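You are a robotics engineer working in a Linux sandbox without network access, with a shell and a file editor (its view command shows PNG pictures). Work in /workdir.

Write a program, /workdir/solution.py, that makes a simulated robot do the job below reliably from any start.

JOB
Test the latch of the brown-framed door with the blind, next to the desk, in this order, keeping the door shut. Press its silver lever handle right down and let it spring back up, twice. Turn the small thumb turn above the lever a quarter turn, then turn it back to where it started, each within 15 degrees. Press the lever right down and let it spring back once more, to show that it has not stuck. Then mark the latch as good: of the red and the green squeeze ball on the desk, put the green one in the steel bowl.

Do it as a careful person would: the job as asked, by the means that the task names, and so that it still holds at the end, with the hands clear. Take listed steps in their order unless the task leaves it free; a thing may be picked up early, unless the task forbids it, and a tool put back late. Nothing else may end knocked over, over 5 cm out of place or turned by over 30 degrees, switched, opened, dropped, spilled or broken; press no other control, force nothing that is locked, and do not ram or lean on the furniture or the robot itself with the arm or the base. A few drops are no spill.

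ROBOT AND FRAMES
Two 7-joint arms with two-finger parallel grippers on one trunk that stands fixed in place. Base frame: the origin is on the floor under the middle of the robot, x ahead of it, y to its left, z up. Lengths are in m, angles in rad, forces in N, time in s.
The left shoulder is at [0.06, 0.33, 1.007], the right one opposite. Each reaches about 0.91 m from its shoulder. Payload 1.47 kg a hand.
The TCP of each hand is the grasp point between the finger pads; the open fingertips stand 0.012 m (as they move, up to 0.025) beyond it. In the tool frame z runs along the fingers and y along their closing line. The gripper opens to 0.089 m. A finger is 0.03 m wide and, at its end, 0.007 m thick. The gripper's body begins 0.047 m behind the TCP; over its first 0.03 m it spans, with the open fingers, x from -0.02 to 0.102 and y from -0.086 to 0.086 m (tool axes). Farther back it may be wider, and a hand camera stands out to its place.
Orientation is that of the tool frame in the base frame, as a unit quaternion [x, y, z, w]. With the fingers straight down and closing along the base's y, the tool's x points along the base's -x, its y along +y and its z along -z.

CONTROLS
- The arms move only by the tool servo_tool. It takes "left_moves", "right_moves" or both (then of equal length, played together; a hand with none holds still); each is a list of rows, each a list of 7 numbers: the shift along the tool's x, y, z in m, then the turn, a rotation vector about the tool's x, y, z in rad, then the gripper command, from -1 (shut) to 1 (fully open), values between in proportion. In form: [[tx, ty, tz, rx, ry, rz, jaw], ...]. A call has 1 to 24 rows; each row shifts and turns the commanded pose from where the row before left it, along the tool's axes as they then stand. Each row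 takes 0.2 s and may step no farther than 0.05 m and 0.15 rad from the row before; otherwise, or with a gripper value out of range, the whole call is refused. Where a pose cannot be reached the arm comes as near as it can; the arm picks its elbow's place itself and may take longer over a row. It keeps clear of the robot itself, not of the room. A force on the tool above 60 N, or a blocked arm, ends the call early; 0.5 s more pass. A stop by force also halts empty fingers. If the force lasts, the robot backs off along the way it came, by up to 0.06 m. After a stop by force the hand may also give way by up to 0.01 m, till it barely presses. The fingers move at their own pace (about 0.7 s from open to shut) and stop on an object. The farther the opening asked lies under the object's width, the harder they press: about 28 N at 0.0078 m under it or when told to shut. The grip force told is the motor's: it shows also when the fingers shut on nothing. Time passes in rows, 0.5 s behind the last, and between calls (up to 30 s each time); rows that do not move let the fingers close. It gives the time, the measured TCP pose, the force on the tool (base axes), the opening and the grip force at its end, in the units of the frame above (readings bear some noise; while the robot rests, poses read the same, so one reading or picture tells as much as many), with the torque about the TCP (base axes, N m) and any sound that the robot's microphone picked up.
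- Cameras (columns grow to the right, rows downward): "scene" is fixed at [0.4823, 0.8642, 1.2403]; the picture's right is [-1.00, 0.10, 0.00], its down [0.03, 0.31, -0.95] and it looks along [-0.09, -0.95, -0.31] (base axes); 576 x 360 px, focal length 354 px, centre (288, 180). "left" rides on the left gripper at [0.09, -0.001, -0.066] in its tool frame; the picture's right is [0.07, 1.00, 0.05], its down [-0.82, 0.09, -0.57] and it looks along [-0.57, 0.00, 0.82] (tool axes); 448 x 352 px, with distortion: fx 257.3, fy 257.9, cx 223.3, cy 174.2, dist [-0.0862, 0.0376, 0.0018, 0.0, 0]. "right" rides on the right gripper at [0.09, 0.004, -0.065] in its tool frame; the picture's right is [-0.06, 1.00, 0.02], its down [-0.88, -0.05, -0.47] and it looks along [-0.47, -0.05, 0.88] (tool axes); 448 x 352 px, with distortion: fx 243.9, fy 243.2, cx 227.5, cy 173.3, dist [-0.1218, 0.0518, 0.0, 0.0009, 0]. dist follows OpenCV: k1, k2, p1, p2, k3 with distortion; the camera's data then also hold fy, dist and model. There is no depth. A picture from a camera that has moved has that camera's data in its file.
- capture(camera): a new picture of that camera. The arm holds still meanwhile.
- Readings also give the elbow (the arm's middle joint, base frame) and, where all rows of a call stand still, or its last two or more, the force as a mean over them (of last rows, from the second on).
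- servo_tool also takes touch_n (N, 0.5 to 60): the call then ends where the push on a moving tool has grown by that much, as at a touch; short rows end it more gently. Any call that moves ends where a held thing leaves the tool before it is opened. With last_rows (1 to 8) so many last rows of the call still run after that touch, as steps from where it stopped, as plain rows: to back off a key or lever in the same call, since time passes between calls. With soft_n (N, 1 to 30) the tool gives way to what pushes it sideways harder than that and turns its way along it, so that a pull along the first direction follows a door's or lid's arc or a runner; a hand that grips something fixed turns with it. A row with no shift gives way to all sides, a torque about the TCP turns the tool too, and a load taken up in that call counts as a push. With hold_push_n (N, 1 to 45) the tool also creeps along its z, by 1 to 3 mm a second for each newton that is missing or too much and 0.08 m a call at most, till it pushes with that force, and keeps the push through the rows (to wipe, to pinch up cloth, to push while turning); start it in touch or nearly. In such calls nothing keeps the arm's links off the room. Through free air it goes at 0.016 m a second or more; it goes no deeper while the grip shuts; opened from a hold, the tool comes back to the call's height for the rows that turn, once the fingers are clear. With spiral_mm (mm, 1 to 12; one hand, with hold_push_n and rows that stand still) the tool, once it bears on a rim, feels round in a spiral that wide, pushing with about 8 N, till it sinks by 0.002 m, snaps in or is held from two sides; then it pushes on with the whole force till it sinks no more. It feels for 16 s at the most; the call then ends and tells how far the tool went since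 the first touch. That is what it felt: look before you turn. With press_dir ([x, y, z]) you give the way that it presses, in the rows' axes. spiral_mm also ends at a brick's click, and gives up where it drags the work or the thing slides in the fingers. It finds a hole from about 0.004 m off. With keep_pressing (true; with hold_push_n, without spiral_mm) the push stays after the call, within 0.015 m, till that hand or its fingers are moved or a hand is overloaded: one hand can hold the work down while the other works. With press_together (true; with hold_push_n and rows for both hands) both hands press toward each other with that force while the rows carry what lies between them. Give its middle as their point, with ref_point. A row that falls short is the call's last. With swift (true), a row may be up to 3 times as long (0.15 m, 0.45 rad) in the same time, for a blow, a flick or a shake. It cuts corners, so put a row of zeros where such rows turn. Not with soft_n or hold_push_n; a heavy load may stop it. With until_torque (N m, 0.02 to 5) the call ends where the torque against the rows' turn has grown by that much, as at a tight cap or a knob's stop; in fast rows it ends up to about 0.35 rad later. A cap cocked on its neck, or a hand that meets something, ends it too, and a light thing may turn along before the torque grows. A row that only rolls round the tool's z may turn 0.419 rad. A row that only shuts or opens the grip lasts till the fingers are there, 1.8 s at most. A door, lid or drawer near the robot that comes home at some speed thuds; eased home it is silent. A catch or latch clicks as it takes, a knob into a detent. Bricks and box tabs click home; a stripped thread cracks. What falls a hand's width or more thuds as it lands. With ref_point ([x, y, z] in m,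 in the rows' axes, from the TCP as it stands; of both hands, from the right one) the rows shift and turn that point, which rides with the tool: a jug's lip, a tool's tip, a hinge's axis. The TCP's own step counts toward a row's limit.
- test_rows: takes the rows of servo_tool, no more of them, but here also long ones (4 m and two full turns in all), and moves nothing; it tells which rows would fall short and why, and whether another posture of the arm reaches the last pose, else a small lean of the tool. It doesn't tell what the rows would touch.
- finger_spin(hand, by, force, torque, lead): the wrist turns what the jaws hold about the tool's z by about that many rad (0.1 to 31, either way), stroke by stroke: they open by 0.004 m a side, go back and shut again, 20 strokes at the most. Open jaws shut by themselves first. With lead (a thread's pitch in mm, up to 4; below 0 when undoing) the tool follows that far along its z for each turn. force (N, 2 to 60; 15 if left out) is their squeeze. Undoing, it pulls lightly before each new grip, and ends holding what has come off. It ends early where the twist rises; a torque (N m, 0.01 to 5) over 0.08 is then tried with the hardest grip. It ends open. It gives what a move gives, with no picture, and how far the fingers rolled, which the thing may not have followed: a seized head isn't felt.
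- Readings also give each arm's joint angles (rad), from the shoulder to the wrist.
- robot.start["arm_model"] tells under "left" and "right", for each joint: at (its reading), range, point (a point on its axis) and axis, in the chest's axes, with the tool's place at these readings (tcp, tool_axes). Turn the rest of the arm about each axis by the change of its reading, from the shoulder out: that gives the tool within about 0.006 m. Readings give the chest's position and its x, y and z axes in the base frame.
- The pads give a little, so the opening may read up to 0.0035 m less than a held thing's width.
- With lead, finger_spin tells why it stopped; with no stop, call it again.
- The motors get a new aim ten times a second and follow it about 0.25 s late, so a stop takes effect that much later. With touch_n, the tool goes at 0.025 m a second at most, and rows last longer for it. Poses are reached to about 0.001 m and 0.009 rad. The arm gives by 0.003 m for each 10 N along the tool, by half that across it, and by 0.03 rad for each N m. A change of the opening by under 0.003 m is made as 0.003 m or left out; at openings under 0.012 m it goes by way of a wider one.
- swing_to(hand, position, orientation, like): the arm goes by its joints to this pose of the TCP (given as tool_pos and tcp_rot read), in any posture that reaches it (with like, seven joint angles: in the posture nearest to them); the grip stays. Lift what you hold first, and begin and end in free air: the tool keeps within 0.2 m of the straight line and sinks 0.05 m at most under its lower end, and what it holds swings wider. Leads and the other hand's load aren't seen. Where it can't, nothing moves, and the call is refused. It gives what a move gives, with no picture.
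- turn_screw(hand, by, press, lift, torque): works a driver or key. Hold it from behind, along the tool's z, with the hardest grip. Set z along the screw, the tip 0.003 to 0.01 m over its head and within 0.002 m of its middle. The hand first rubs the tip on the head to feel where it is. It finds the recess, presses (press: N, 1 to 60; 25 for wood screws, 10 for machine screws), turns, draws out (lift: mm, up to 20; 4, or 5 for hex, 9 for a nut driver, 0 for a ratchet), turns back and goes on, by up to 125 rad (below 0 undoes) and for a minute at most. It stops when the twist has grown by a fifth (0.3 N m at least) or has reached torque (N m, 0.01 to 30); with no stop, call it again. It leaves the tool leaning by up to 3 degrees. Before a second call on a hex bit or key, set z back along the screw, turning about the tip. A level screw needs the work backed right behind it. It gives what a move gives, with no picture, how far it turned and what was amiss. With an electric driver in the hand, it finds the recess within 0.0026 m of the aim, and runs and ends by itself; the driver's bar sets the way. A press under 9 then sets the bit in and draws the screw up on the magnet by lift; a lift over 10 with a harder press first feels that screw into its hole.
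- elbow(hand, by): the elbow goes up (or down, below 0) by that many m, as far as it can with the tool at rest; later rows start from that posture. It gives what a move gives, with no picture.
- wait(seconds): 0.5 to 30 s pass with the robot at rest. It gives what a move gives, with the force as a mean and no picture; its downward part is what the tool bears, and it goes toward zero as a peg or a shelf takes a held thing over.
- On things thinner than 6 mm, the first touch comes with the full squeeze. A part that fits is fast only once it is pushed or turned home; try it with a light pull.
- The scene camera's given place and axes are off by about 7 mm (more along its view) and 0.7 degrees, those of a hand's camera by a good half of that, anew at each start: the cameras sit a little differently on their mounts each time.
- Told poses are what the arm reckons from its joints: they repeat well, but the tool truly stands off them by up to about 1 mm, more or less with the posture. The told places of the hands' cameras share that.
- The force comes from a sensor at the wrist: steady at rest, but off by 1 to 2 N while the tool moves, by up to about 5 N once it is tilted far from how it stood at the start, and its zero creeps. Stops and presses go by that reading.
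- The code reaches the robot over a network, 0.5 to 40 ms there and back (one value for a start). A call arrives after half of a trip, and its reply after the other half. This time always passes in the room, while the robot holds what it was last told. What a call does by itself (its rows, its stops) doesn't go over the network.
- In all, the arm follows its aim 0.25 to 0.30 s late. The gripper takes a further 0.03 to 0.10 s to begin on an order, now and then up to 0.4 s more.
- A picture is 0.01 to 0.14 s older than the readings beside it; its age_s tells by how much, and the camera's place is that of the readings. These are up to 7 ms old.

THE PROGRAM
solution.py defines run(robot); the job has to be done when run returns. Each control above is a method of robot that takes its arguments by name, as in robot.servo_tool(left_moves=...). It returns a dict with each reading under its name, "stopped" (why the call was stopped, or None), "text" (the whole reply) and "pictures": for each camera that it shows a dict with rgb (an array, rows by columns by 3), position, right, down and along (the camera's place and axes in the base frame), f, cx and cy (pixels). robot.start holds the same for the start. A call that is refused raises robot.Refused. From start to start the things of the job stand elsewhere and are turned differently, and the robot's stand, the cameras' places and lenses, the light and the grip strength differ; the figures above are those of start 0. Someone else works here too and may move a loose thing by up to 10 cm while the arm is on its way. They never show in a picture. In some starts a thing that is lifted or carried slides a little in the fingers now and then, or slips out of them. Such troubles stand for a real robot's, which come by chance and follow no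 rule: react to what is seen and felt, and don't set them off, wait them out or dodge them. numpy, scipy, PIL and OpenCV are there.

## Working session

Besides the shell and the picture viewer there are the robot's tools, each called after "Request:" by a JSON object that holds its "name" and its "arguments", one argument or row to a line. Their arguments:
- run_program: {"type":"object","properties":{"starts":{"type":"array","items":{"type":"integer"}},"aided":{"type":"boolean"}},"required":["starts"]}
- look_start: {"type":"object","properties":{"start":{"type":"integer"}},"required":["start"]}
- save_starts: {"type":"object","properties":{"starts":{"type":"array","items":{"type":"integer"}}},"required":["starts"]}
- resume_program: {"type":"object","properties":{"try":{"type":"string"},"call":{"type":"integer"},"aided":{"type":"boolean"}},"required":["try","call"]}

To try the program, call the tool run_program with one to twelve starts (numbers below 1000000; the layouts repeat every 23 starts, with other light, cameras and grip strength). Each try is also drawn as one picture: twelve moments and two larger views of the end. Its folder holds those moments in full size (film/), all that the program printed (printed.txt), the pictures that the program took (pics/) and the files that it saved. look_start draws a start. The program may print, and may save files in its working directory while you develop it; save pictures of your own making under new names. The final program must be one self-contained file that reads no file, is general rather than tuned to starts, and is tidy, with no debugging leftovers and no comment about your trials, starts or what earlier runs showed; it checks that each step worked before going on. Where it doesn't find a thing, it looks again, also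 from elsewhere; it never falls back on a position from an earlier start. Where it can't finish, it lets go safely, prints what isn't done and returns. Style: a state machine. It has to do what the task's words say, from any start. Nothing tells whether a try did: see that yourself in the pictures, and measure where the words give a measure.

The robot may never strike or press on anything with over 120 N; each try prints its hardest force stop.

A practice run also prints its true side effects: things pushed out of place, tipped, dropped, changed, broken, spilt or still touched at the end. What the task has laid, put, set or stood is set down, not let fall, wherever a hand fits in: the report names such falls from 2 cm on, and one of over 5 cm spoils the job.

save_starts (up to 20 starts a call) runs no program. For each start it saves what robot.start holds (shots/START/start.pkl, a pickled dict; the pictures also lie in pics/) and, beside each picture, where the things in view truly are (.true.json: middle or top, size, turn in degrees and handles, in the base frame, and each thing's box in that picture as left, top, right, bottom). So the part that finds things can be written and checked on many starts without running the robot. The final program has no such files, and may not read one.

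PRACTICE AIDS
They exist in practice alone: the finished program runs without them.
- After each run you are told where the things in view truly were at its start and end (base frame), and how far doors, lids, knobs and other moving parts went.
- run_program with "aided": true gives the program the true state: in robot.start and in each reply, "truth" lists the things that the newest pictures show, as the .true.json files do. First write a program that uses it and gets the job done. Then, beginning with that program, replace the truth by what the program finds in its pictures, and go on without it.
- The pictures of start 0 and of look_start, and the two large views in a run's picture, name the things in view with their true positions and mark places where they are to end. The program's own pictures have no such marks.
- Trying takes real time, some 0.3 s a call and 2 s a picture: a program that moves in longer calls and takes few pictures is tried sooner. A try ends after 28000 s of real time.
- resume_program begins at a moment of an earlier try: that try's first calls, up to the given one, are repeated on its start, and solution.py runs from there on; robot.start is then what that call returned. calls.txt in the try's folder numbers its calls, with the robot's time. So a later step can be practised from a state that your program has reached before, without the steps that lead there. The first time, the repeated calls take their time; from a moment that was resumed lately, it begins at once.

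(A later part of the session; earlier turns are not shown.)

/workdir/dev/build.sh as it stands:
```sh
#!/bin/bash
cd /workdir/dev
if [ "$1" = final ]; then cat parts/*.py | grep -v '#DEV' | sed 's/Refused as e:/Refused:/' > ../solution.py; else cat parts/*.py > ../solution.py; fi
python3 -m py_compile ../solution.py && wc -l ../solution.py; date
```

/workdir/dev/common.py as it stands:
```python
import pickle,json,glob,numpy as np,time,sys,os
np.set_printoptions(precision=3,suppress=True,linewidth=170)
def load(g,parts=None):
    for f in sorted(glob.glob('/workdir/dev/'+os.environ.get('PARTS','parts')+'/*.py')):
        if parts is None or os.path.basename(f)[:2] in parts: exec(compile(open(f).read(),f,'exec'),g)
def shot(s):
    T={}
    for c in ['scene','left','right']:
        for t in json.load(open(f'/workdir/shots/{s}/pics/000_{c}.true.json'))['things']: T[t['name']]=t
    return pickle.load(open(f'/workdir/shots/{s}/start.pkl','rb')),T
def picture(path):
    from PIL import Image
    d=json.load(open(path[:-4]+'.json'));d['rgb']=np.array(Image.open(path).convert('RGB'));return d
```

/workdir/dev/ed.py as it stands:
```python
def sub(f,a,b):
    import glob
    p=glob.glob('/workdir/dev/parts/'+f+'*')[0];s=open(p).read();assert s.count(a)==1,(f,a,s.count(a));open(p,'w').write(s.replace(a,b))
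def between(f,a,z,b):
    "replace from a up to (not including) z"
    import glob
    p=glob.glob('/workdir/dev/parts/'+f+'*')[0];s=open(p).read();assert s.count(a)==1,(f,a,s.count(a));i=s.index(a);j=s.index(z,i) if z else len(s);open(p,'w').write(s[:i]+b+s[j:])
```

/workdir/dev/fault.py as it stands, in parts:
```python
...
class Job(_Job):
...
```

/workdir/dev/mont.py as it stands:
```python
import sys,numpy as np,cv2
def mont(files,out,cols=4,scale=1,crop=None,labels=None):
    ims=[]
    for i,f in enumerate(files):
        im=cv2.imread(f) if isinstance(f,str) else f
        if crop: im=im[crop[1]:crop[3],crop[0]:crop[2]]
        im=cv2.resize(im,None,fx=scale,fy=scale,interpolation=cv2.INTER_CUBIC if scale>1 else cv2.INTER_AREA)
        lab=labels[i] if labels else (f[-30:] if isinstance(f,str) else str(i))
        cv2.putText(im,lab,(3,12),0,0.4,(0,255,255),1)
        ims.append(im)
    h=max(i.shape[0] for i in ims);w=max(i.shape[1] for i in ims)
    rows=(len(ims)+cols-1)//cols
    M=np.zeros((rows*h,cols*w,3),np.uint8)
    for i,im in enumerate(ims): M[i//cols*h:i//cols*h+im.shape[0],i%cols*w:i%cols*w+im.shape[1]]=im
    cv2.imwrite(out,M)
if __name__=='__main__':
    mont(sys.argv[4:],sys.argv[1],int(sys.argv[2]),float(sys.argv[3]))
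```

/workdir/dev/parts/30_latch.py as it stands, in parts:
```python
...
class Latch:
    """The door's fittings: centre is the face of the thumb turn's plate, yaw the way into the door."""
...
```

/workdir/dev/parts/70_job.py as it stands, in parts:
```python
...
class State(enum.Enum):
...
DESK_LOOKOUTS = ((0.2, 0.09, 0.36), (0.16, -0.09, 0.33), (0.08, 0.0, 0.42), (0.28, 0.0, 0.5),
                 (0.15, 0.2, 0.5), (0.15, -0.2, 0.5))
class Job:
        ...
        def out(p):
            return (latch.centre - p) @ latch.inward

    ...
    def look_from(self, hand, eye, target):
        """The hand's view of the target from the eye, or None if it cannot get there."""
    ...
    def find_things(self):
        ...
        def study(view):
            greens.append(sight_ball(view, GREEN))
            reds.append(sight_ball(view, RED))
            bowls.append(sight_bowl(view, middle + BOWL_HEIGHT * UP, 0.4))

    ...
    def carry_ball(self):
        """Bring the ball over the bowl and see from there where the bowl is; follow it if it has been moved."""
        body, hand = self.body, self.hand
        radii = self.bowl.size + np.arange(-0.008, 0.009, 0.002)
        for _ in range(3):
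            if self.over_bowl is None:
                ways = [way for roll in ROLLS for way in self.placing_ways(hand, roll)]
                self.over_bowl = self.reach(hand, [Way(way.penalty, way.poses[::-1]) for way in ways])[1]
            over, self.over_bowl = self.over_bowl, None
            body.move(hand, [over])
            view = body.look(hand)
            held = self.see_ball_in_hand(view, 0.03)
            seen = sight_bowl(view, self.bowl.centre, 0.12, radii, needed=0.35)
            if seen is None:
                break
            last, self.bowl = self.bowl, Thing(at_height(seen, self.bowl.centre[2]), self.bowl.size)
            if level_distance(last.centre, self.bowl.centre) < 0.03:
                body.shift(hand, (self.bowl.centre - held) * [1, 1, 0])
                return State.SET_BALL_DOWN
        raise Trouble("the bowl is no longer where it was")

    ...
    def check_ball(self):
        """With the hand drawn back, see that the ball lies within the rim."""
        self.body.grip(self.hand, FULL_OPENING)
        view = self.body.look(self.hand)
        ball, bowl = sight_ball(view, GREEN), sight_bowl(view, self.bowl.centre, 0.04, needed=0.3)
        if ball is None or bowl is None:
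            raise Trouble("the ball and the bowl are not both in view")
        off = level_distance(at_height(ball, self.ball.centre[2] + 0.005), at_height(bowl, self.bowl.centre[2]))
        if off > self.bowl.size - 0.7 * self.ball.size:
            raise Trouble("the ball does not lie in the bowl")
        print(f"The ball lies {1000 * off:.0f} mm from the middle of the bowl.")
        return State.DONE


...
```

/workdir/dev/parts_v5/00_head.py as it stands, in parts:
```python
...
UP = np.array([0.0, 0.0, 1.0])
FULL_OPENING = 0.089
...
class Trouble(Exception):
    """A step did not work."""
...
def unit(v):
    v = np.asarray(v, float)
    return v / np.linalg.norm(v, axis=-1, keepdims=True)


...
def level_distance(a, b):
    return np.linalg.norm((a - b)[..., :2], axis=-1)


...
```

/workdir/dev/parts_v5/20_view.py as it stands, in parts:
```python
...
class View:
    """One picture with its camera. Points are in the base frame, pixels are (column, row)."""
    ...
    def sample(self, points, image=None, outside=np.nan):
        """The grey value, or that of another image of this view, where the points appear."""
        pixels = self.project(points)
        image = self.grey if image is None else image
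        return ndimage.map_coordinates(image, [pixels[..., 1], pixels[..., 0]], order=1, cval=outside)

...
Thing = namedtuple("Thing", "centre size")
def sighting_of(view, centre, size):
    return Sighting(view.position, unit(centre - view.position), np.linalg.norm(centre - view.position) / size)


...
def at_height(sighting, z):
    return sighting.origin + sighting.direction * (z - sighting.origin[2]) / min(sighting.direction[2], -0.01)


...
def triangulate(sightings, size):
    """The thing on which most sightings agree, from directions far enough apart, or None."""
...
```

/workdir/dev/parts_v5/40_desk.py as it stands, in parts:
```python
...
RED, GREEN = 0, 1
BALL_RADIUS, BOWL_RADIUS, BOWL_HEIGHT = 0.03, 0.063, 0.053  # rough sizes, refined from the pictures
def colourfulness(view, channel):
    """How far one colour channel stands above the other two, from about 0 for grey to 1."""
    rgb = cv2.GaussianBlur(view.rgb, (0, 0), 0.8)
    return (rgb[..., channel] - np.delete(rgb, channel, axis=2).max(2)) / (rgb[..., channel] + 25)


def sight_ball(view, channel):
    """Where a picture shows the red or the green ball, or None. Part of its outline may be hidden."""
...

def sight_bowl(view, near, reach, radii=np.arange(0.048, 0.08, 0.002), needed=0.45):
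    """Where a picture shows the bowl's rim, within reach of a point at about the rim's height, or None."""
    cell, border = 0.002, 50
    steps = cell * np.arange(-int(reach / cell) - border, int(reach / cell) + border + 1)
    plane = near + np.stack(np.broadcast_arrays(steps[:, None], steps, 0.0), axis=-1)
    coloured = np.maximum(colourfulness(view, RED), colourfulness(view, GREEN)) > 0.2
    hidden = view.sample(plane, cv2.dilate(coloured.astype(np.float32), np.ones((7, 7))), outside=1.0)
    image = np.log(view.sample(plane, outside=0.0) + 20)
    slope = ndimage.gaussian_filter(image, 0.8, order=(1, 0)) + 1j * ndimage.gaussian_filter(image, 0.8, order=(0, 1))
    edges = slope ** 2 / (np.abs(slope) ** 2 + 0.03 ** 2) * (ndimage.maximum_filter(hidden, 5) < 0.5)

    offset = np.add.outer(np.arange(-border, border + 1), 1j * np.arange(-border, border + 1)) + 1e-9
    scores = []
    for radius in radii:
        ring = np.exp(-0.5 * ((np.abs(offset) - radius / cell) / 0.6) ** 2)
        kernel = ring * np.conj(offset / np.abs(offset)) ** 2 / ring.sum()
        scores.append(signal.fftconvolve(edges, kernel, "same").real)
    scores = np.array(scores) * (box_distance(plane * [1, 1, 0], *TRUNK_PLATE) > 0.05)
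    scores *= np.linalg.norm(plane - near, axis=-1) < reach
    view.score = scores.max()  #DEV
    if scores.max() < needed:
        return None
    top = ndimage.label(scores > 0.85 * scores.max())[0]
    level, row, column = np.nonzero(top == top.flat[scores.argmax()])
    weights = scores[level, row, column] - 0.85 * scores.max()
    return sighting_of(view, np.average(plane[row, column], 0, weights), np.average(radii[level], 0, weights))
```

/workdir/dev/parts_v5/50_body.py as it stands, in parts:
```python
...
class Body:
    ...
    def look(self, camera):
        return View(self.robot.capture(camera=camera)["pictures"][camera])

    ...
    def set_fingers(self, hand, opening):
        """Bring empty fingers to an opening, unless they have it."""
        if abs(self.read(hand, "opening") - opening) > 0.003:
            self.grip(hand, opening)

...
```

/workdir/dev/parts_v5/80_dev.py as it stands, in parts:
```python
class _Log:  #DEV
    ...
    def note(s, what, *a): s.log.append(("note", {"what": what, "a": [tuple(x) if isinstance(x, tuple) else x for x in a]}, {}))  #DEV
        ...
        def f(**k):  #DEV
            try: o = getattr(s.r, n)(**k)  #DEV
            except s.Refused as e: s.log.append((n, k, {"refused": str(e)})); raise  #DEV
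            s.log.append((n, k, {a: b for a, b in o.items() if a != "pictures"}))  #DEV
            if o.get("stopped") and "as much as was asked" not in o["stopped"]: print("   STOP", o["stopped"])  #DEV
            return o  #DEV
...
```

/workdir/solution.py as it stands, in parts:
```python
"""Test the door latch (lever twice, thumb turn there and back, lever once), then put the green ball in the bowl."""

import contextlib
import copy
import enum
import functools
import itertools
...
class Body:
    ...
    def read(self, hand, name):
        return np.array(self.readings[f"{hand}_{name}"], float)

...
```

View /tmp/m.png

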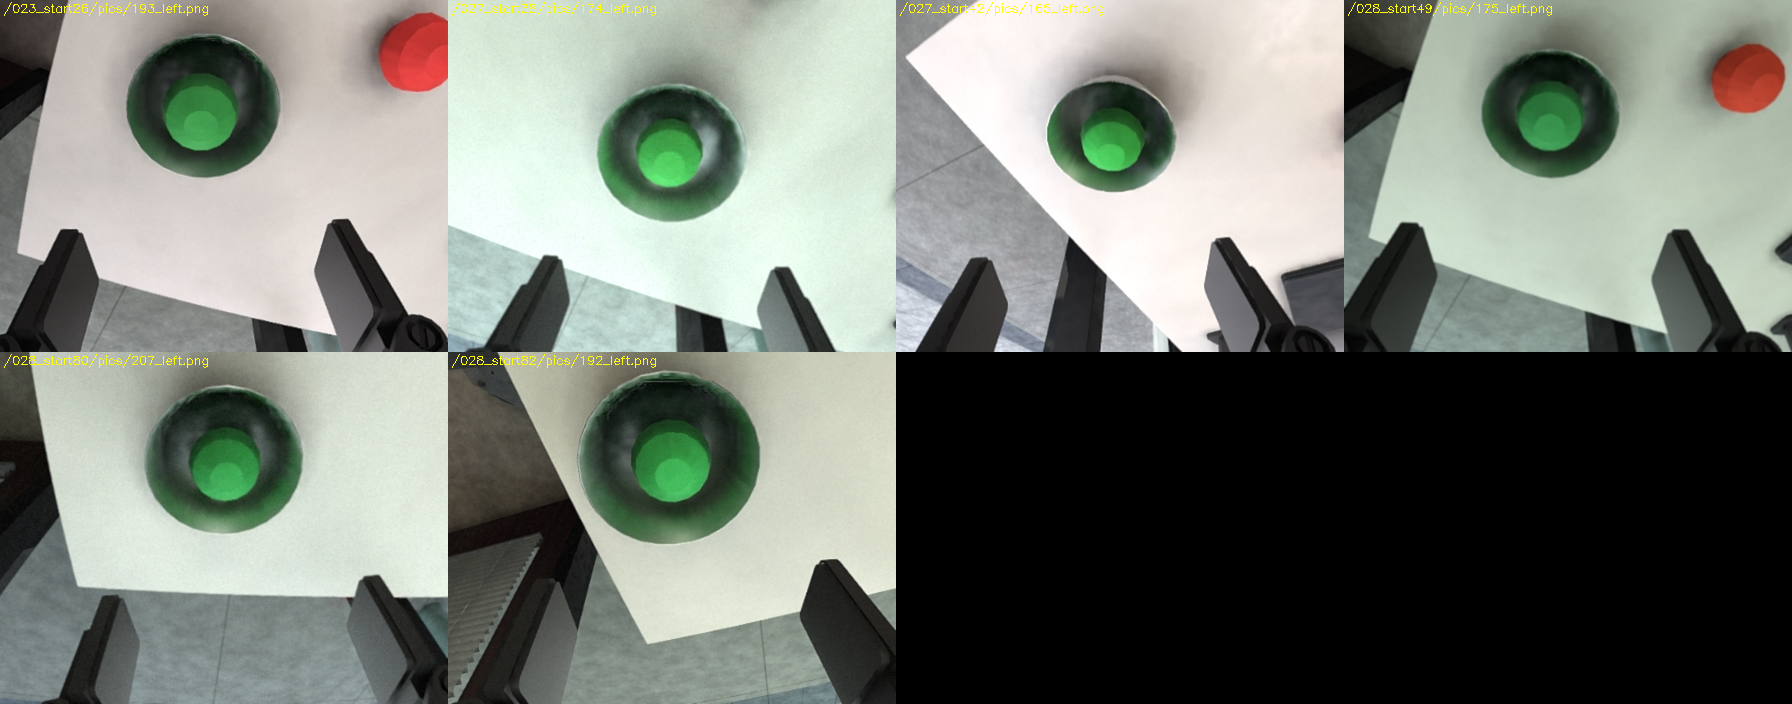

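```bash
cd /workdir/dev && export OMP_NUM_THREADS=1 OPENBLAS_NUM_THREADS=1 && python3 - <<'E'
from ed import *
between('40','def sight_bowl(','    offset = np.add.outer','''def sight_bowl(view, near, reach, radii=np.arange(0.048, 0.08, 0.002), ball_held=False, needed=0.45):
    """Where a picture shows the bowl's rim, within reach of a point at about the rim's height, or None."""
    cell, border = 0.002, 50
    steps = cell * np.arange(-int(reach / cell) - border, int(reach / cell) + border + 1)
    plane = near + np.stack(np.broadcast_arrays(steps[:, None], steps, 0.0), axis=-1)
    ball = ball_held & (colourfulness(view, GREEN) > 0.2)  # so close by, its outline would pass for a rim
    hidden = view.sample(plane, cv2.dilate(ball.astype(np.float32), np.ones((7, 7))), outside=1.0)
    image = np.log(view.sample(plane, outside=0.0) + 20)
    slope = ndimage.gaussian_filter(image, 0.8, order=(1, 0)) + 1j * ndimage.gaussian_filter(image, 0.8, order=(0, 1))
    edges = slope ** 2 / (np.abs(slope) ** 2 + 0.03 ** 2) * (ndimage.maximum_filter(hidden, 5) < 0.5)

''')
sub('70','sight_bowl(view, middle + BOWL_HEIGHT * UP, 0.4))','sight_bowl(view, middle + BOWL_HEIGHT * UP, 0.4, ball_held=bool(self.holding)))')
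sub('70','sight_bowl(view, self.bowl.centre, 0.12, radii, needed=0.35)','sight_bowl(view, self.bowl.centre, 0.12, radii, ball_held=True, needed=0.35)')
sub('70','sight_bowl(view, self.bowl.centre, 0.04, needed=0.3)','sight_bowl(view, self.bowl.centre, 0.04)')
E
cat > t38.py <<'E'
from common import *
load(globals())
old={};os.environ['PARTS']='parts_v5';load(old)
ds=sorted(glob.glob('../runs/02[3-8]*/log.pkl'))
for d in ds[int(sys.argv[1])::2]:
    log=pickle.load(open(d,'rb'))
    state='';ncap=0;bowl=Thing(*[k['a'][1] for n,k,o in log if n=='note' and k['what']=='things'][0]);out=[]
    pics=sorted(p for p in glob.glob(d[:-7]+'pics/*.png') if '/000_' not in p)
    for n,k,o in log[1:]:
        if n=='note':
            if k['what']=='state': state=k['a'][0]
            if k['what']=='things': bowl=Thing(*k['a'][1])
            continue
        if n=='capture':
            if state in('FIND_THINGS','CARRY_BALL') and len(out)<8:
                v=View(picture(pics[ncap]));g=sight_ball(v,GREEN);held=bool(g and g.ratio<6)
                args=(.4,) if state=='FIND_THINGS' else (.12,bowl.size+np.arange(-0.008,0.009,0.002))
                a=old['sight_bowl'](v,bowl.centre,*args,needed=.01);s0=v.score;b=sight_bowl(v,bowl.centre,*args,ball_held=held,needed=.01)
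                out.append('%s%s %.2f>%.2f(%.0f,%.0f)'%(state[0],pics[ncap].split('_')[-1][0],s0,v.score,*(1e3*level_distance(at_height(x,bowl.centre[2]),bowl.centre) for x in (a,b))))
            ncap+=1
    print(d[8:20],' '.join(out),flush=True)
E
python3 t38.py 0 & python3 t38.py 1; wait
```

```text
023_start26/ Fs 0.64>0.64(5,5) Fl 0.86>0.86(4,4) Fl 0.86>0.86(2,2) Cl 0.58>0.58(4,4)
023_start23/ Fs 0.67>0.67(19,19) Fl 0.89>0.89(8,8) Fl 0.84>0.84(5,5) Cl 0.59>0.59(5,5)
023_start29/ Fs 0.72>0.72(6,6) Fl 0.88>0.88(4,4) Fl 0.83>0.83(3,3) Cl 0.60>0.60(2,2)
023_start28/ Fs 0.69>0.69(25,25) Fl 0.82>0.82(3,3) Fl 0.81>0.81(7,7) Cl 0.56>0.56(7,7)
023_start36/ Fs 0.79>0.79(3,3) Fl 0.87>0.87(1,1) Fl 0.90>0.90(0,0) Cl 0.52>0.52(3,3)
023_start39/ Fs 0.77>0.77(19,19) Fl 0.89>0.89(5,5) Fl 0.87>0.87(3,3) Cl 0.54>0.54(2,2)
024_start23/ Fs 0.67>0.67(19,19) Fl 0.89>0.89(7,7) Fl 0.84>0.84(5,5) Cl 0.60>0.60(5,5)
024_start30/ Fs 0.72>0.72(4,4) Fl 0.89>0.89(2,2) Fl 0.87>0.87(1,1) Cr 0.50>0.50(19,19)
024_start31/ Fs 0.68>0.68(15,15) Fl 0.89>0.89(2,2) Fl 0.88>0.88(2,2) Cl 0.64>0.64(4,4)
024_start36/ Fs 0.78>0.78(3,3) Fl 0.86>0.86(1,1) Fl 0.89>0.89(0,0) Cl 0.51>0.51(3,3)
025_start0/l Fs 0.74>0.74(10,10) Fl 0.89>0.89(3,3) Fl 0.86>0.86(1,1) Cl 0.70>0.70(3,3) Fs 0.73>0.73(10,10) Fl 0.89>0.89(3,3) Fl 0.88>0.88(1,1) Cl 0.50>0.50(3,3)
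025_start12/ Fs 0.67>0.67(18,18) Fl 0.86>0.86(7,7) Fl 0.78>0.78(6,6) Fs 0.69>0.69(18,18) Fl 0.90>0.90(8,8) Fl 0.80>0.80(5,5) Cl 0.38>0.38(4,4) Fs 0.59>0.63(15,14)
025_start2/l Fs 0.59>0.59(27,27) Fl 0.34>0.34(116,116) Fl 0.23>0.34(266,370) Fl 0.41>0.41(398,398) Fl 0.55>0.55(2,2) Fl 0.75>0.75(1,1) Fs 0.59>0.59(27,27) Fl 0.33>0.33(119,119)
025_start3/l Fs 0.69>0.69(15,15) Fl 0.84>0.84(6,6) Fl 0.87>0.87(5,5) Fs 0.67>0.67(15,15) Fl 0.84>0.84(6,6) Fl 0.85>0.85(5,5) Cl 0.81>0.81(1,1) Fs 0.65>0.65(15,15)
025_start7/l Fs 0.73>0.73(39,39) Fl 0.90>0.90(5,5) Fl 0.87>0.87(4,4) Cr 0.73>0.73(9,9) Fs 0.75>0.75(38,38) Fl 0.80>0.80(6,6) Fl 0.87>0.87(4,4) Cl 0.47>0.47(7,7)
025_start9/l Fs 0.61>0.61(6,6) Fl 0.82>0.82(3,3) Fl 0.80>0.80(1,1) Fs 0.61>0.61(5,5) Fl 0.81>0.81(3,3) Fl 0.65>0.65(8,8) Cl 0.66>0.66(3,3) Fs 0.61>0.61(7,7)
026_start10/ Fs 0.50>0.50(22,22) Fl 0.84>0.84(3,3) Fl 0.66>0.66(3,3) Cl 0.35>0.35(4,4) Cl 0.55>0.55(5,5) Fs 0.57>0.57(23,23) Fl 0.85>0.85(4,4) Fl 0.72>0.72(10,10)
026_start15/ Fs 0.63>0.63(1,1) Fl 0.86>0.86(3,3) Fl 0.72>0.72(3,3) Cl 0.29>0.29(10,10) Fs 0.53>0.49(1,1) Fl 0.84>0.84(2,2) Fl 0.79>0.79(7,7) Cl 0.62>0.62(6,6)
026_start2/l Fs 0.58>0.58(27,27) Fl 0.33>0.33(136,136) Fl 0.22>0.34(266,369) Fl 0.40>0.40(385,385) Fl 0.58>0.58(1,1) Fl 0.75>0.75(1,1) Cr 0.52>0.52(5,5) Cr 0.48>0.48(8,8)
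026_start7/l Fs 0.70>0.70(38,38) Fl 0.89>0.89(5,5) Fl 0.86>0.86(4,4) Cl 0.46>0.46(7,7) Cl 0.67>0.67(4,4) Fs 0.72>0.72(39,39) Fl 0.83>0.83(1,1) Fl 0.87>0.87(1,1)
027_start24/ Fs 0.57>0.57(21,21) Fl 0.78>0.78(5,5) Fl 0.68>0.68(4,4) Cl 0.52>0.52(6,6)
027_start32/ Fs 0.66>0.66(7,7) Fl 0.75>0.75(3,3) Fl 0.75>0.75(3,3) Cl 0.59>0.59(4,4)
027_start33/ Fs 0.60>0.60(5,5) Fl 0.83>0.83(0,0) Fl 0.71>0.71(2,2) Cl 0.55>0.55(8,8)
027_start34/ Fs 0.73>0.73(10,10) Fl 0.89>0.89(1,1) Fl 0.82>0.82(3,3) Cl 0.56>0.56(6,6)
027_start35/ Fs 0.65>0.65(3,3) Fl 0.83>0.83(3,3) Fl 0.76>0.76(2,2) Cl 0.49>0.49(6,6)
027_start37/ Fs 0.62>0.62(16,16) Fl 0.75>0.75(7,7) Fl 0.71>0.71(1,1) Cl 0.45>0.45(4,4)
027_start40/ Fs 0.61>0.61(10,10) Fl 0.69>0.69(3,3) Fl 0.57>0.57(61,61) Cl 0.44>0.44(23,23)
027_start38/ Fs 0.68>0.68(16,16) Fl 0.85>0.85(2,2) Fl 0.74>0.74(2,2) Cl 0.57>0.57(3,3) Fs 0.56>0.65(16,15) Fl 0.49>0.93(5,5) Fl 0.45>0.87(4,5)
027_start42/ Fs 0.62>0.62(6,6) Fl 0.84>0.84(4,4) Fl 0.86>0.86(2,2) Cl 0.51>0.51(6,6)
027_start41/ Fs 0.60>0.60(34,34) Fl 0.89>0.89(2,2) Fl 0.86>0.86(4,4) Cl 0.56>0.56(3,3)
027_start71/ Fs 0.60>0.60(19,19) Fl 0.69>0.69(6,6) Fl 0.61>0.61(2,2) Cr 0.57>0.57(2,2)
027_start50/ Fs 0.58>0.58(15,15) Fl 0.69>0.69(6,6) Fl 0.73>0.73(3,3) Cl 0.51>0.51(12,12)
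028_start47/ Fs 0.52>0.52(4,4) Fl 0.77>0.77(5,5) Fl 0.72>0.72(1,1) Cl 0.50>0.50(5,5)
028_start49/ Fs 0.63>0.63(7,7) Fl 0.87>0.87(4,4) Fl 0.88>0.88(1,1) Cl 0.55>0.55(4,4) Fs 0.54>0.69(8,8) Fl 0.44>0.95(4,2) Fl 0.47>0.95(1,1)
028_start57/ Fs 0.63>0.63(5,5) Fl 0.87>0.87(2,2) Fl 0.83>0.83(3,3) Cl 0.58>0.58(2,2)
028_start63/ Fs 0.61>0.61(15,15) Fl 0.71>0.71(3,3) Fl 0.74>0.74(4,4) Cl 0.50>0.50(9,9)
028_start73/ Fs 0.61>0.61(11,11) Fl 0.71>0.71(2,2) Fl 0.68>0.68(3,3) Cl 0.60>0.60(2,2)
028_start80/ Fs 0.79>0.79(6,6) Fl 0.83>0.83(4,4) Fl 0.84>0.84(4,4) Cl 0.58>0.58(7,7)
028_start85/ Fs 0.62>0.62(2,2) Fl 0.90>0.90(2,2) Fl 0.85>0.85(2,2) Cl 0.57>0.57(8,8)
028_start82/ Fs 0.74>0.74(3,3) Fl 0.87>0.87(7,7) Fl 0.90>0.90(5,5) Cl 0.49>0.49(6,6) Fs 0.65>0.81(3,4) Fl 0.37>0.95(184,6) Fl 0.38>0.93(5,4) Fl 0.42>0.94(178,4)
```

```bash
cd /workdir/dev && python3 mont.py /tmp/m.png 3 1 $(ls ../runs/026_start2/pics/*.png | grep -v /000_ | awk '/scene/{f=1} f' | head -6)
```

```text
(no output)
```

View /tmp/m.png

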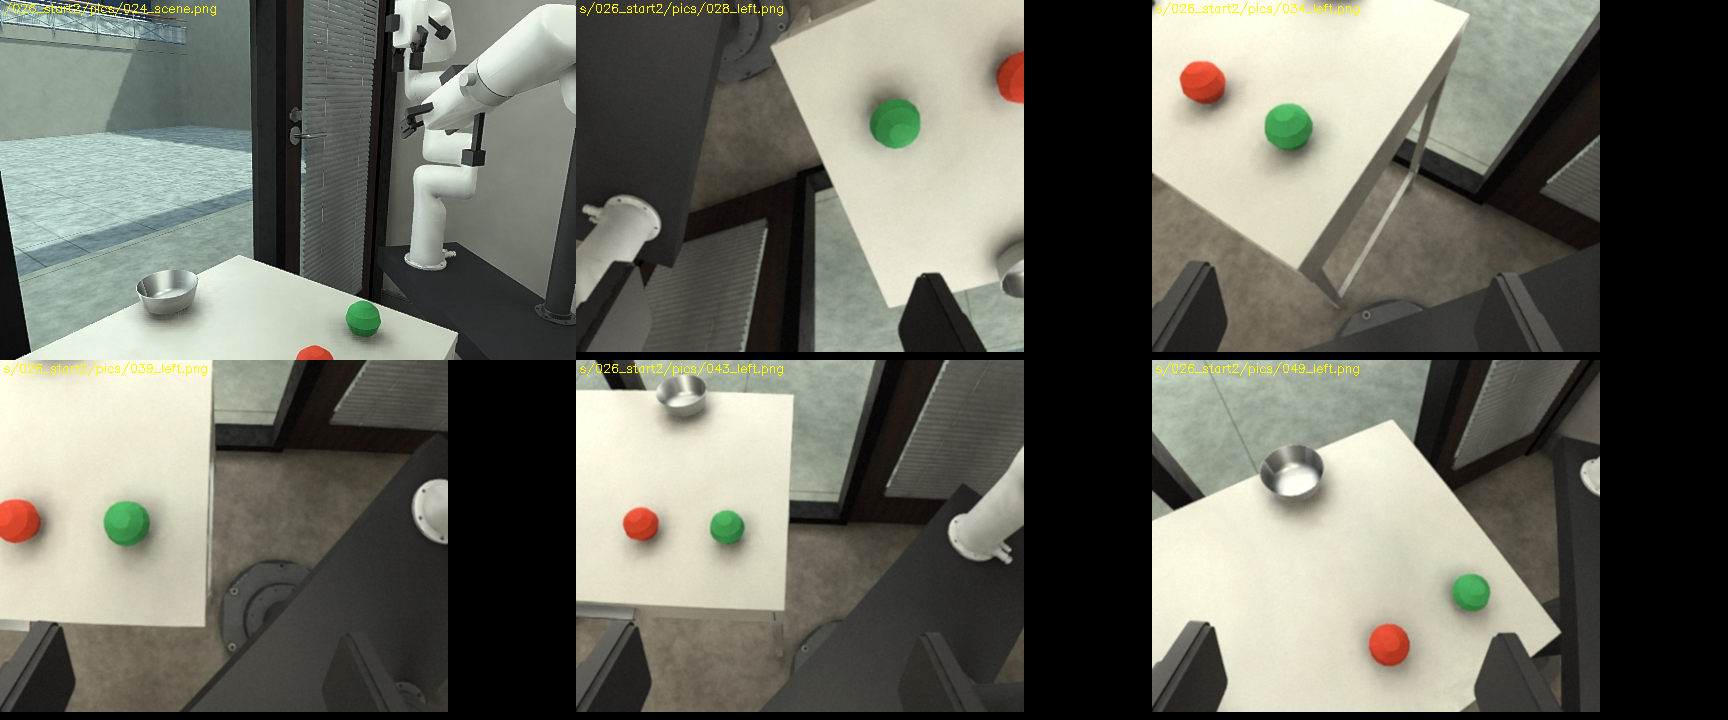

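```bash
cd /workdir/dev && export OMP_NUM_THREADS=1 OPENBLAS_NUM_THREADS=1 && cat > t39.py <<'E'
from common import *
load(globals())
for s in range(20):
    st,T=shot(s)
    L=T['courtyard door lever'];n=unit(L['axis']);U=np.array(T['courtyard door thumb turn']['pivot']);u=np.cross(n,UP)
    B=np.array(T['steel finger bath bowl']['centre']);g=np.array(T['green squeeze ball']['centre'])
    print(s,'bowl right %.2f in %.2f'%((B-U)@u,(B-U)@n),'ball %.2f %.2f'%((g-U)@u,(g-U)@n),'yaw %.0f'%np.degrees(np.arctan2(n[1],n[0])),B,g)
E
python3 t39.py; head -5 ../runs/026_start2/printed.txt
```

```text
0 bowl right -0.58 in -0.30 ball -0.42 -0.44 yaw -44 [0.607 0.221 0.774] [0.402 0.205 0.775]
1 bowl right -0.50 in -0.15 ball -0.42 -0.44 yaw -43 [0.644 0.087 0.702] [0.387 0.227 0.708]
2 bowl right -0.64 in -0.12 ball -0.48 -0.49 yaw -47 [ 0.808 -0.06   0.846] [0.431 0.098 0.851]
3 bowl right -0.45 in -0.33 ball -0.43 -0.44 yaw -38 [0.448 0.251 0.711] [0.345 0.305 0.716]
4 bowl right -0.58 in -0.12 ball -0.48 -0.50 yaw -52 [0.687 0.014 0.869] [0.381 0.251 0.872]
5 bowl right -0.45 in -0.17 ball -0.48 -0.50 yaw -48 [0.56  0.014 0.886] [0.359 0.271 0.889]
6 bowl right -0.58 in -0.34 ball -0.47 -0.48 yaw -45 [0.532 0.208 0.854] [0.348 0.232 0.858]
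7 bowl right -0.56 in -0.28 ball -0.47 -0.48 yaw -38 [ 0.734 -0.065  0.835] [ 0.523 -0.012  0.841]
8 bowl right -0.53 in -0.25 ball -0.47 -0.49 yaw -44 [ 0.699 -0.107  0.853] [0.487 0.011 0.856]
9 bowl right -0.48 in -0.17 ball -0.48 -0.51 yaw -42 [0.678 0.008 0.894] [0.435 0.238 0.896]
10 bowl right -0.60 in -0.31 ball -0.44 -0.45 yaw -40 [0.667 0.42  0.73 ] [0.454 0.388 0.737]
11 bowl right -0.48 in -0.23 ball -0.42 -0.44 yaw -42 [ 0.605 -0.026  0.777] [0.41  0.071 0.782]
12 bowl right -0.64 in -0.28 ball -0.49 -0.50 yaw -44 [0.665 0.182 0.906] [0.398 0.23  0.909]
13 bowl right -0.48 in -0.34 ball -0.49 -0.50 yaw -46 [0.466 0.107 0.909] [0.359 0.227 0.909]
14 bowl right -0.56 in -0.13 ball -0.48 -0.49 yaw -5 [0.73  0.41  0.867] [0.361 0.353 0.872]
15 bowl right -0.66 in -0.30 ball -0.48 -0.50 yaw -3 [0.544 0.504 0.882] [0.337 0.337 0.886]
16 bowl right -0.51 in -0.29 ball -0.42 -0.44 yaw -47 [0.5   0.17  0.768] [0.336 0.212 0.771]
17 bowl right -0.53 in -0.13 ball -0.47 -0.49 yaw -4 [0.707 0.335 0.844] [0.347 0.298 0.849]
18 bowl right -0.55 in -0.36 ball -0.49 -0.50 yaw -48 [0.51  0.176 0.897] [0.368 0.234 0.9  ]
19 bowl right -0.48 in -0.20 ball -0.44 -0.46 yaw -38 [0.809 0.305 0.78 ] [0.586 0.432 0.782]
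FAULTS [np.str_('lost'), np.str_('bowl'), np.str_('dropin')]
rough Thing(centre=array([ 0.43811234, -0.6084162 ,  1.19164404]), size=np.float64(0.07335209006693716)) -46.75
Green ball at [0.433 0.1   0.854], bowl's rim at [ 0.813 -0.054  0.875].
INJECT bowl
Thing(centre=array([ 0.77909225, -0.14291395,  0.87492116]), size=np.float64(0.06279747445163483))
```

```bash
cd /workdir/dev && export OMP_NUM_THREADS=1 OPENBLAS_NUM_THREADS=1 && python3 - <<'E'
from ed import *
between('70','    def find_things(self):','    def desk_distance','''    def study_desk(self, views):
        """The green ball and the bowl, each None until the views agree on it, and the point to look at next."""
        greens = [sight_ball(view, GREEN) for view in views]
        ball = self.ball if self.holding else triangulate(greens, BALL_RADIUS)
        desk = ball.centre[2] - ball.size if ball else self.desk
        middle = (self.latch.centre - 0.55 * self.latch.right - 0.28 * self.latch.inward) * [1, 1, 0] + desk * UP
        bowls = [sight_bowl(view, middle + BOWL_HEIGHT * UP, 0.4, ball_held=bool(self.holding)) for view in views]

        def guess(sightings, height):
            points = [at_height(s, desk + height) for s in sightings if s is not None]
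            return next((p for p in points[::-1] if level_distance(p, middle) < 0.6), middle)

        target = guess(bowls, BOWL_HEIGHT)
        if not self.holding:
            target = (target + guess(greens, BALL_RADIUS)) / 2
        return ball, triangulate(bowls, BOWL_RADIUS), target

    def find_things(self):
        """Look at the desk from one place after another until the views agree on the green ball and the bowl."""
        hand = self.hand if self.holding else "left"
        if not self.holding:
            self.body.set_fingers(hand, FULL_OPENING)
        views = [self.body.look("scene")]
        _, _, target = self.study_desk(views)
        for back, left, up in DESK_LOOKOUTS:
            away = unit((target - self.body.arms[hand].points[0]) * [1, 1, 0])
            view = self.look_from(hand, target - back * away + left * np.cross(UP, away) + up * UP, target)
            if view is None:
                continue
            views.append(view)
            ball, bowl, target = self.study_desk(views)
            if len(views) > 2 and ball and bowl and 0.025 < bowl.centre[2] - ball.centre[2] + ball.size < 0.09:
                break
        else:
            raise Trouble("the green ball and the bowl were not both found")
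        self.ball, self.desk = ball, ball.centre[2] - ball.size
        self.red_ball = triangulate([sight_ball(view, RED) for view in views], BALL_RADIUS)
        usual_rim = self.desk + BOWL_HEIGHT * bowl.size / BOWL_RADIUS
        self.bowl = Thing(at_height(sighting_of(view, *bowl), (bowl.centre[2] + usual_rim) / 2), bowl.size)
        print(f"Green ball at {ball.centre.round(3)}, bowl's rim at {self.bowl.centre.round(3)}.")
        self.body.robot.note("things", ball, self.bowl, self.red_ball)  #DEV
        if self.holding:
            return State.CARRY_BALL
        return State.DONE if self.is_in_bowl(ball.centre) else State.PICK_BALL

    def is_in_bowl(self, centre):
        return level_distance(centre, self.bowl.centre) < self.bowl.size - 0.5 * self.ball.size

''')
between('70','''        off = level_distance(at_height(ball''','''        return State.DONE


def run''','''        self.bowl = Thing(at_height(bowl, self.bowl.centre[2]), self.bowl.size)
        if not self.is_in_bowl(at_height(ball, self.ball.centre[2] + 0.005)):
            raise Trouble("the ball does not lie in the bowl")
''')
E
cat > t40.py <<'E'
from common import *
load(globals())
d='../runs/026_start2/pics/'
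st,T=shot(2)
j=Job.__new__(Job);j.holding=None;j.desk=.9;j.latch=Latch([0.438,-0.608,1.19],np.radians(-46.75),.073,.073)
V=[View(picture(d+f)) for f in('024_scene.png','028_left.png','034_left.png')]
for n in(1,2,3): t=time.time();print(j.study_desk(V[:n]),time.time()-t)
E
python3 t40.py; cat fault.py
```

```text
(None, None, array([0.637, 0.131, 0.942])) 0.621762752532959
(Thing(centre=array([0.434, 0.093, 0.854]), size=np.float64(0.03199876760339592)), None, array([0.623, 0.007, 0.864])) 0.9354550838470459
(Thing(centre=array([0.431, 0.098, 0.856]), size=np.float64(0.03192329178979069)), None, array([0.621, 0.012, 0.866])) 1.3246464729309082
_Job=Job
class Job(_Job):
    def __init__(s,robot):
        super().__init__(robot)
        s.frng=np.random.default_rng(int(abs(robot.start['pictures']['left']['f']*1000+robot.start['left_tool_pos'][0]*1e5)))
        s.faults=list(s.frng.permutation(FAULTS))[:NF];print('FAULTS',s.faults)
    def off(s,lo,hi): return heading(s.frng.uniform(0,6.28))*s.frng.uniform(lo,hi)
    def take(s,f):
        if f in s.faults: s.faults.remove(f);print('INJECT',f);return True
    def measure_latch(s):
        s.steps_left=[];return State.FIND_THINGS
    def find_things(s):
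        r=super().find_things()
        if r is State.PICK_BALL:
            if s.take('ball'): s.ball=s.ball._replace(centre=s.ball.centre+s.off(.015,.1));print(s.ball)
            elif 'slip' not in s.faults and 'slip2' not in s.faults and s.take('bowl'):
                for _ in range(50):
                    c=s.bowl.centre+s.off(.05,.1)
                    if level_distance(c,s.ball.centre)>.11: break
                s.bowl=s.bowl._replace(centre=c);print(s.bowl)
        return r
    def carry_ball(s):
        b,h=s.body,s.hand
        if s.over_bowl is not None:
            for f,part in (('slip',0),('slip2',.5)):
                if s.take(f):
                    b.shift(h,part*(s.over_bowl[0]-b.aim[h][0]));b.grip(h,2*s.ball.size+.004);b.grip(h,2*s.ball.size-.014);break
        return super().carry_ball()
    def set_ball_down(s):
        if s.take('lost'): raise Trouble('lost')
        if s.take('dropin'):
            b,h=s.body,s.hand;b.grip(h,2*s.ball.size+.004);b.grip(h,2*s.ball.size-.014)
        return super().set_ball_down()
```

```bash
cd /workdir/dev && cp -r parts parts_v6 && ./build.sh && (echo "FAULTS=['ball','bowl','slip','slip2','lost','dropin'];NF=2"; cat fault.py) >> ../solution.py && python3 -m py_compile ../solution.py
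```

```text
1583 ../solution.py
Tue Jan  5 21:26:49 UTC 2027
```

Request:
{"name": "run_program", "arguments": {
  "starts": [2,5,14,19]
}}

```text
start 2: the program ran to its end; ended at 156 s after 110 calls; force stops 0; side effects: none; picture: runs/029_start2/film.png
truly, at the start (base frame, m): courtyard door lever middle [0.377, -0.595, 1.117], turned to -0.0 degrees (shut 0.0, open 40.0); courtyard door thumb turn middle [0.466, -0.593, 1.189], turned to -0.0 degrees (shut 0.0, open 90.0); green squeeze ball middle [0.431, 0.098, 0.851]; steel finger bath bowl middle [0.808, -0.06, 0.846], turned -124.0 degrees
truly, at the end (base frame, m): green squeeze ball middle [0.81, -0.059, 0.855]; steel finger bath bowl middle [0.808, -0.06, 0.846], turned -124.0 degrees; red squeeze ball middle [0.553, 0.213, 0.851]
truly, parts that move: courtyard door lever turns from 0 (shut) to 40 (open) degrees: -0 at the start, -0 to -0 on the way, -0 at the end; courtyard door thumb turn turns from 0 (shut) to 90 (open) degrees: -0 at the start, -0 to -0 on the way, -0 at the end; right desk drawer slides from 0 (shut) to 351 (open) mm: 0 at the start, 0 to 0 on the way, 0 at the end
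FAULTS [np.str_('dropin'), np.str_('slip2')]
rough Thing(centre=array([ 0.43693383, -0.60451049,  1.1927605 ]), size=np.float64(0.07435044180217076)) -46.75
Green ball at [0.434 0.098 0.857], bowl's rim at [ 0.81  -0.059  0.878].
grip 0.0511 4.0
INJECT slip2
CARRY_BALL: the green ball is not between the fingers
Green ball at [0.612 0.022 0.86 ], bowl's rim at [ 0.805 -0.055  0.879].
grip 0.0504 4.1
INJECT dropin
lowered 0.0302
SET_BALL_DOWN: the ball met something above the bowl's floor
Green ball at [ 0.805 -0.053  0.873], bowl's rim at [ 0.802 -0.056  0.886].
Done: the latch is tested and the green ball lies in the bowl.

start 5: the program ran to its end; ended at 124 s after 89 calls; force stops 0; side effects: none; picture: runs/029_start5/film.png
truly, at the start (base frame, m): courtyard door lever middle [0.293, -0.424, 1.165], turned to -0.0 degrees (shut 0.0, open 40.0); courtyard door thumb turn middle [0.383, -0.423, 1.239], turned to -0.0 degrees (shut 0.0, open 90.0); green squeeze ball middle [0.359, 0.271, 0.889]; steel finger bath bowl middle [0.56, 0.014, 0.886], turned -120.0 degrees; red squeeze ball middle [0.483, 0.384, 0.889]; courtyard door middle [0.12, -0.666, 1.267], turned to 0.0 degrees (shut 0.0, open 80.0)
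truly, at the end (base frame, m): courtyard door lever middle [0.293, -0.424, 1.165], turned to -0.0 degrees (shut 0.0, open 40.0); courtyard door thumb turn middle [0.383, -0.423, 1.239], turned to -0.0 degrees (shut 0.0, open 90.0); green squeeze ball middle [0.562, 0.011, 0.893]; steel finger bath bowl middle [0.56, 0.014, 0.886], turned -120.0 degrees; courtyard door middle [0.12, -0.666, 1.267], turned to 0.0 degrees (shut 0.0, open 80.0)
truly, parts that move: courtyard door lever turns from 0 (shut) to 40 (open) degrees: -0 at the start, -0 to -0 on the way, -0 at the end; courtyard door thumb turn turns from 0 (shut) to 90 (open) degrees: -0 at the start, -0 to -0 on the way, -0 at the end; courtyard door turns from 0 (shut) to 80 (open) degrees: 0 at the start, 0 to 0 on the way, 0 at the end; right desk drawer slides from 0 (shut) to 353 (open) mm: 0 at the start, 0 to 0 on the way, 0 at the end
FAULTS [np.str_('dropin'), np.str_('slip2')]
rough Thing(centre=array([ 0.35274249, -0.42156748,  1.2395363 ]), size=np.float64(0.07332032199914326)) -47.5
Green ball at [0.357 0.27  0.898], bowl's rim at [0.549 0.023 0.92 ].
grip 0.0493 4.4
INJECT slip2
CARRY_BALL: the green ball is not between the fingers
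Green ball at [0.447 0.151 0.899], bowl's rim at [0.55  0.022 0.922].
grip 0.0496 4.9
INJECT dropin
lowered 0.0306
SET_BALL_DOWN: the ball met something above the bowl's floor
Green ball at [0.562 0.016 0.904], bowl's rim at [0.552 0.018 0.925].
Done: the latch is tested and the green ball lies in the bowl.

start 14: the program ran to its end; ended at 149 s after 115 calls; force stops 0; side effects: none; picture: runs/029_start14/film.png
truly, at the start (base frame, m): courtyard door lever middle [0.784, -0.2, 1.144], turned to -0.0 degrees (shut 0.0, open 40.0); courtyard door thumb turn middle [0.849, -0.139, 1.216], turned to -0.0 degrees (shut 0.0, open 90.0); green squeeze ball middle [0.361, 0.353, 0.872]; steel finger bath bowl middle [0.73, 0.41, 0.867], turned -9.0 degrees
truly, at the end (base frame, m): courtyard door lever middle [0.784, -0.2, 1.144], turned to -0.0 degrees (shut 0.0, open 40.0); courtyard door thumb turn middle [0.849, -0.139, 1.216], turned to -0.0 degrees (shut 0.0, open 90.0); green squeeze ball middle [0.734, 0.409, 0.876]; steel finger bath bowl middle [0.73, 0.41, 0.867], turned -9.0 degrees; red squeeze ball middle [0.375, 0.52, 0.872]
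truly, parts that move: courtyard door lever turns from 0 (shut) to 40 (open) degrees: -0 at the start, -0 to -0 on the way, -0 at the end; courtyard door thumb turn turns from 0 (shut) to 90 (open) degrees: -0 at the start, -0 to -0 on the way, -0 at the end; right desk drawer slides from 0 (shut) to 352 (open) mm: -0 at the start, -0 to -0 on the way, -0 at the end
FAULTS [np.str_('slip'), np.str_('ball')]
rough Thing(centre=array([ 0.79807801, -0.1423139 ,  1.21957068]), size=np.float64(0.07006874866723414)) -5.0
Green ball at [0.363 0.356 0.871], bowl's rim at [0.727 0.414 0.896].
INJECT ball
Thing(centre=array([0.34111938, 0.40452378, 0.87070295]), size=np.float64(0.03252198158768884))
PICK_BALL: the green ball is no longer where it was
Green ball at [0.367 0.352 0.901], bowl's rim at [0.711 0.409 0.912].
grip 0.0477 4.1
INJECT slip
CARRY_BALL: the green ball is not between the fingers
Green ball at [0.364 0.36  0.872], bowl's rim at [0.727 0.413 0.897].
grip 0.0518 3.5
lowered 0.003
Done: the latch is tested and the green ball lies in the bowl.

start 19: the program ran to its end; ended at 103 s after 76 calls; force stops 0; side effects: none; picture: runs/029_start19/film.png
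truly, at the start (base frame, m): courtyard door lever middle [0.63, -0.21, 1.029], turned to -0.0 degrees (shut 0.0, open 40.0); courtyard door thumb turn middle [0.711, -0.196, 1.095], turned to -0.0 degrees (shut 0.0, open 90.0); green squeeze ball middle [0.586, 0.432, 0.782]; steel finger bath bowl middle [0.809, 0.305, 0.78], turned 35.0 degrees; courtyard door middle [0.509, -0.456, 1.12], turned to 0.0 degrees (shut 0.0, open 80.0); door blind wand middle [0.354, -0.575, 1.705], turned to 0.0 degrees (shut 0.0, open 180.0)
truly, at the end (base frame, m): courtyard door lever middle [0.63, -0.21, 1.029], turned to -0.0 degrees (shut 0.0, open 40.0); courtyard door thumb turn middle [0.711, -0.196, 1.095], turned to -0.0 degrees (shut 0.0, open 90.0); green squeeze ball middle [0.8, 0.303, 0.786]; steel finger bath bowl middle [0.809, 0.305, 0.78], turned 35.0 degrees; courtyard door middle [0.509, -0.456, 1.12], turned to 0.0 degrees (shut 0.0, open 80.0); door blind wand middle [0.354, -0.575, 1.705], turned to 0.0 degrees (shut 0.0, open 180.0)
truly, parts that move: courtyard door lever turns from 0 (shut) to 40 (open) degrees: -0 at the start, -0 to -0 on the way, -0 at the end; courtyard door thumb turn turns from 0 (shut) to 90 (open) degrees: -0 at the start, -0 to -0 on the way, -0 at the end; courtyard door turns from 0 (shut) to 80 (open) degrees: 0 at the start, 0 to 0 on the way, 0 at the end; door blind wand turns from 0 (shut) to 180 (open) degrees: 0 at the start, 0 to 0 on the way, 0 at the end; right desk drawer slides from 0 (shut) to 325 (open) mm: -0 at the start, -0 to -0 on the way, -0 at the end
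FAULTS [np.str_('dropin'), np.str_('ball')]
rough Thing(centre=array([ 0.68158531, -0.20504433,  1.09443796]), size=np.float64(0.06796402600428457)) -38.75
Green ball at [0.587 0.435 0.776], bowl's rim at [0.816 0.305 0.799].
INJECT ball
Thing(centre=array([0.56219322, 0.51903854, 0.77602572]), size=np.float64(0.03083409915731546))
PICK_BALL: the green ball is no longer where it was
Green ball at [0.586 0.434 0.776], bowl's rim at [0.815 0.305 0.799].
grip 0.0483 3.0
INJECT dropin
lowered 0.0229
Done: the latch is tested and the green ball lies in the bowl.
```

```bash
cd /workdir/dev && ./build.sh final && cd .. && python3 - <<'E'
import ast,re,collections
s=open('solution.py').read();t=ast.parse(s)
names=collections.Counter(re.findall(r'[A-Za-z_][A-Za-z_0-9]*',s))
for n in ast.walk(t):
    if isinstance(n,(ast.FunctionDef,ast.ClassDef)) and names[n.name]<2 and n.name.upper() not in names: print('unused def',n.name)
    if isinstance(n,(ast.Import,ast.ImportFrom)):
        for a in n.names:
            if names[a.asname or a.name]<2: print('unused import',a.name)
    if isinstance(n,ast.Attribute) and isinstance(n.ctx,ast.Store):
        if not any(isinstance(m,ast.Attribute) and isinstance(m.ctx,ast.Load) and m.attr==n.attr for m in ast.walk(t)): print('unused attr',n.attr)
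for f in [t]+[n for n in ast.walk(t) if isinstance(n,ast.FunctionDef)]:
    st={n.id for n in ast.walk(f) if isinstance(n,ast.Name) and isinstance(n.ctx,ast.Store)};ld={n.id for n in ast.walk(f) if isinstance(n,ast.Name) and isinstance(n.ctx,ast.Load)}
    if f is not t: st|={a.arg for a in f.args.args}
    u=st-ld-{'_','self'}
    if u: print(getattr(f,'name','module'),u)
print([ (i+1,len(l)) for i,l in enumerate(s.split('\n')) if len(l)>120 or l!=l.rstrip()])
print(re.findall(r'.*(?:DEV|pickle|open\(|truth|\bnote\().*',s));print(repr(s[-80:]), s.count('\n\n\n\n'))
E
grep -n "print(" solution.py; grep -n "#" solution.py | grep -v -- "-----"
```

```text
1544 ../solution.py
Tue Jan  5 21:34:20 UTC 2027
module {'FEEL_LEVER', 'FIND_THINGS', 'RETURN_THUMB', 'CARRY_BALL', 'PICK_BALL', 'TURN_THUMB', 'FIND_DOOR', 'LEAVE_DOOR', 'DONE', 'MEASURE_LATCH', 'CHECK_BALL', 'PRESS_LEVER', 'CHECK_LEVER', 'SET_BALL_DOWN'}
[]
[]
' in the bowl")\n        return State.DONE\n\n\ndef run(robot):\n    Job(robot).run()\n' 0
1007:                print(f"{state.name}: {trouble}")
1013:                    print("Not done: " + "; ".join(undone) + ".")
1015:        print("Done: the latch is tested and the green ball lies in the bowl.")
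1194:        print(f"Thumb turn at {self.latch.centre.round(4)}; the door faces {np.degrees(self.latch.yaw):.1f} degrees.")
1205:            print(f"The lever is seen level ({angle:.0f} degrees).")
1211:        print(f"The thumb turn is seen at {np.degrees(self.blade):.0f} degrees.")
1217:        print(f"{self.steps_left.pop(0)[0].capitalize()}: {note}.")
1389:        print(f"Green ball at {ball.centre.round(3)}, bowl's rim at {self.bowl.centre.round(3)}.")
18:FINGER_TIP = 0.025         # how far nearly shut fingers reach beyond the TCP
76:# Capsules round the right arm's links with all joints at zero: link, ends (from the shoulder), radius.
93:# Capsules round the hand, in the tool frame: body, camera, plug, knuckles and open fingers.
103:# The robot's mast and head, and the plate that carries the arms, in the base frame.
106:JOINT_GIVE = 0.001  # rad for each N m
107:HAND_GIVE = 0.0001  # m for each N
233:# One way to do a step: how much less it is liked, and its tool poses, of which the first is in free air.
270:            found += self._follow(Way(way.penalty - 0.2, way.poses), now[None], now)  # as the arm stands
428:# A thing as one camera sees it: it lies at origin + direction * ratio * size.
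472:ROSE_SPACING = 0.07                  # rough distance between the two round plates, refined from the pictures
473:ROSE_RADII = np.array([0.34, 0.41])  # of the thumb turn's plate and the lever's, as parts of the latch's size
666:BALL_RADIUS, BOWL_RADIUS, BOWL_HEIGHT = 0.03, 0.063, 0.053  # rough sizes, refined from the pictures
708:    ball = ball_held & (colourfulness(view, GREEN) > 0.2)  # so close by, its outline would pass for a rim
840:BALL_DEPTH = 0.012  # the middle of a held ball lies this far beyond the TCP
841:HOVER = 0.13        # a hand looks at what it is to take, or has left, from this far back
974:GREATEST_LAG = 0.0335  # an arm that gives way by more than this at the end of a call counts as blocked
975:ARM_MARGIN = 0.02      # the robot keeps its arms this much farther apart than the planner keeps them from things
976:# Places close to the robot from which the left hand looks round for the door, and the headings it looks in.
980:# Places from which it looks at things on the desk: toward its shoulder, to the left, and up from them.
1067:            lambda p: out(p) - 0.018,                                    # door, blind and window
1068:            lambda p: np.maximum(out(p) - 0.045, 0.38 - right(p)),       # the blind's wand, on the hinge side
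1070:            lambda p: np.minimum(0.66 - right(p), right(p) + 1.0),       # side wall, far end of the desk
1071:            lambda p: np.max([p[..., 2] - self.desk - 0.07, 0.25 - p[..., 0], right(p) + 0.28], axis=0),  # on the desk
1133:        dip = 0.3 if self.holding else 0  # a held ball hides the middle of the picture
```

```bash
cd /workdir/dev && python3 - <<'E'
from ed import *
sub('00','''then put the green ball in the bowl."""
''','''then put the green ball in the bowl.

The state machine is the class Job at the end of the file. Before it come the arm model and its path planner,
the finding of things in pictures, the calls to the robot, and the tool poses that each step may use.
"""
''')
E
./build.sh final; md5sum ../solution.py
```

```text
1548 ../solution.py
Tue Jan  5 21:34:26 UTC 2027
68b409d7b444aa5c376ac528813e759c  ../solution.py
```

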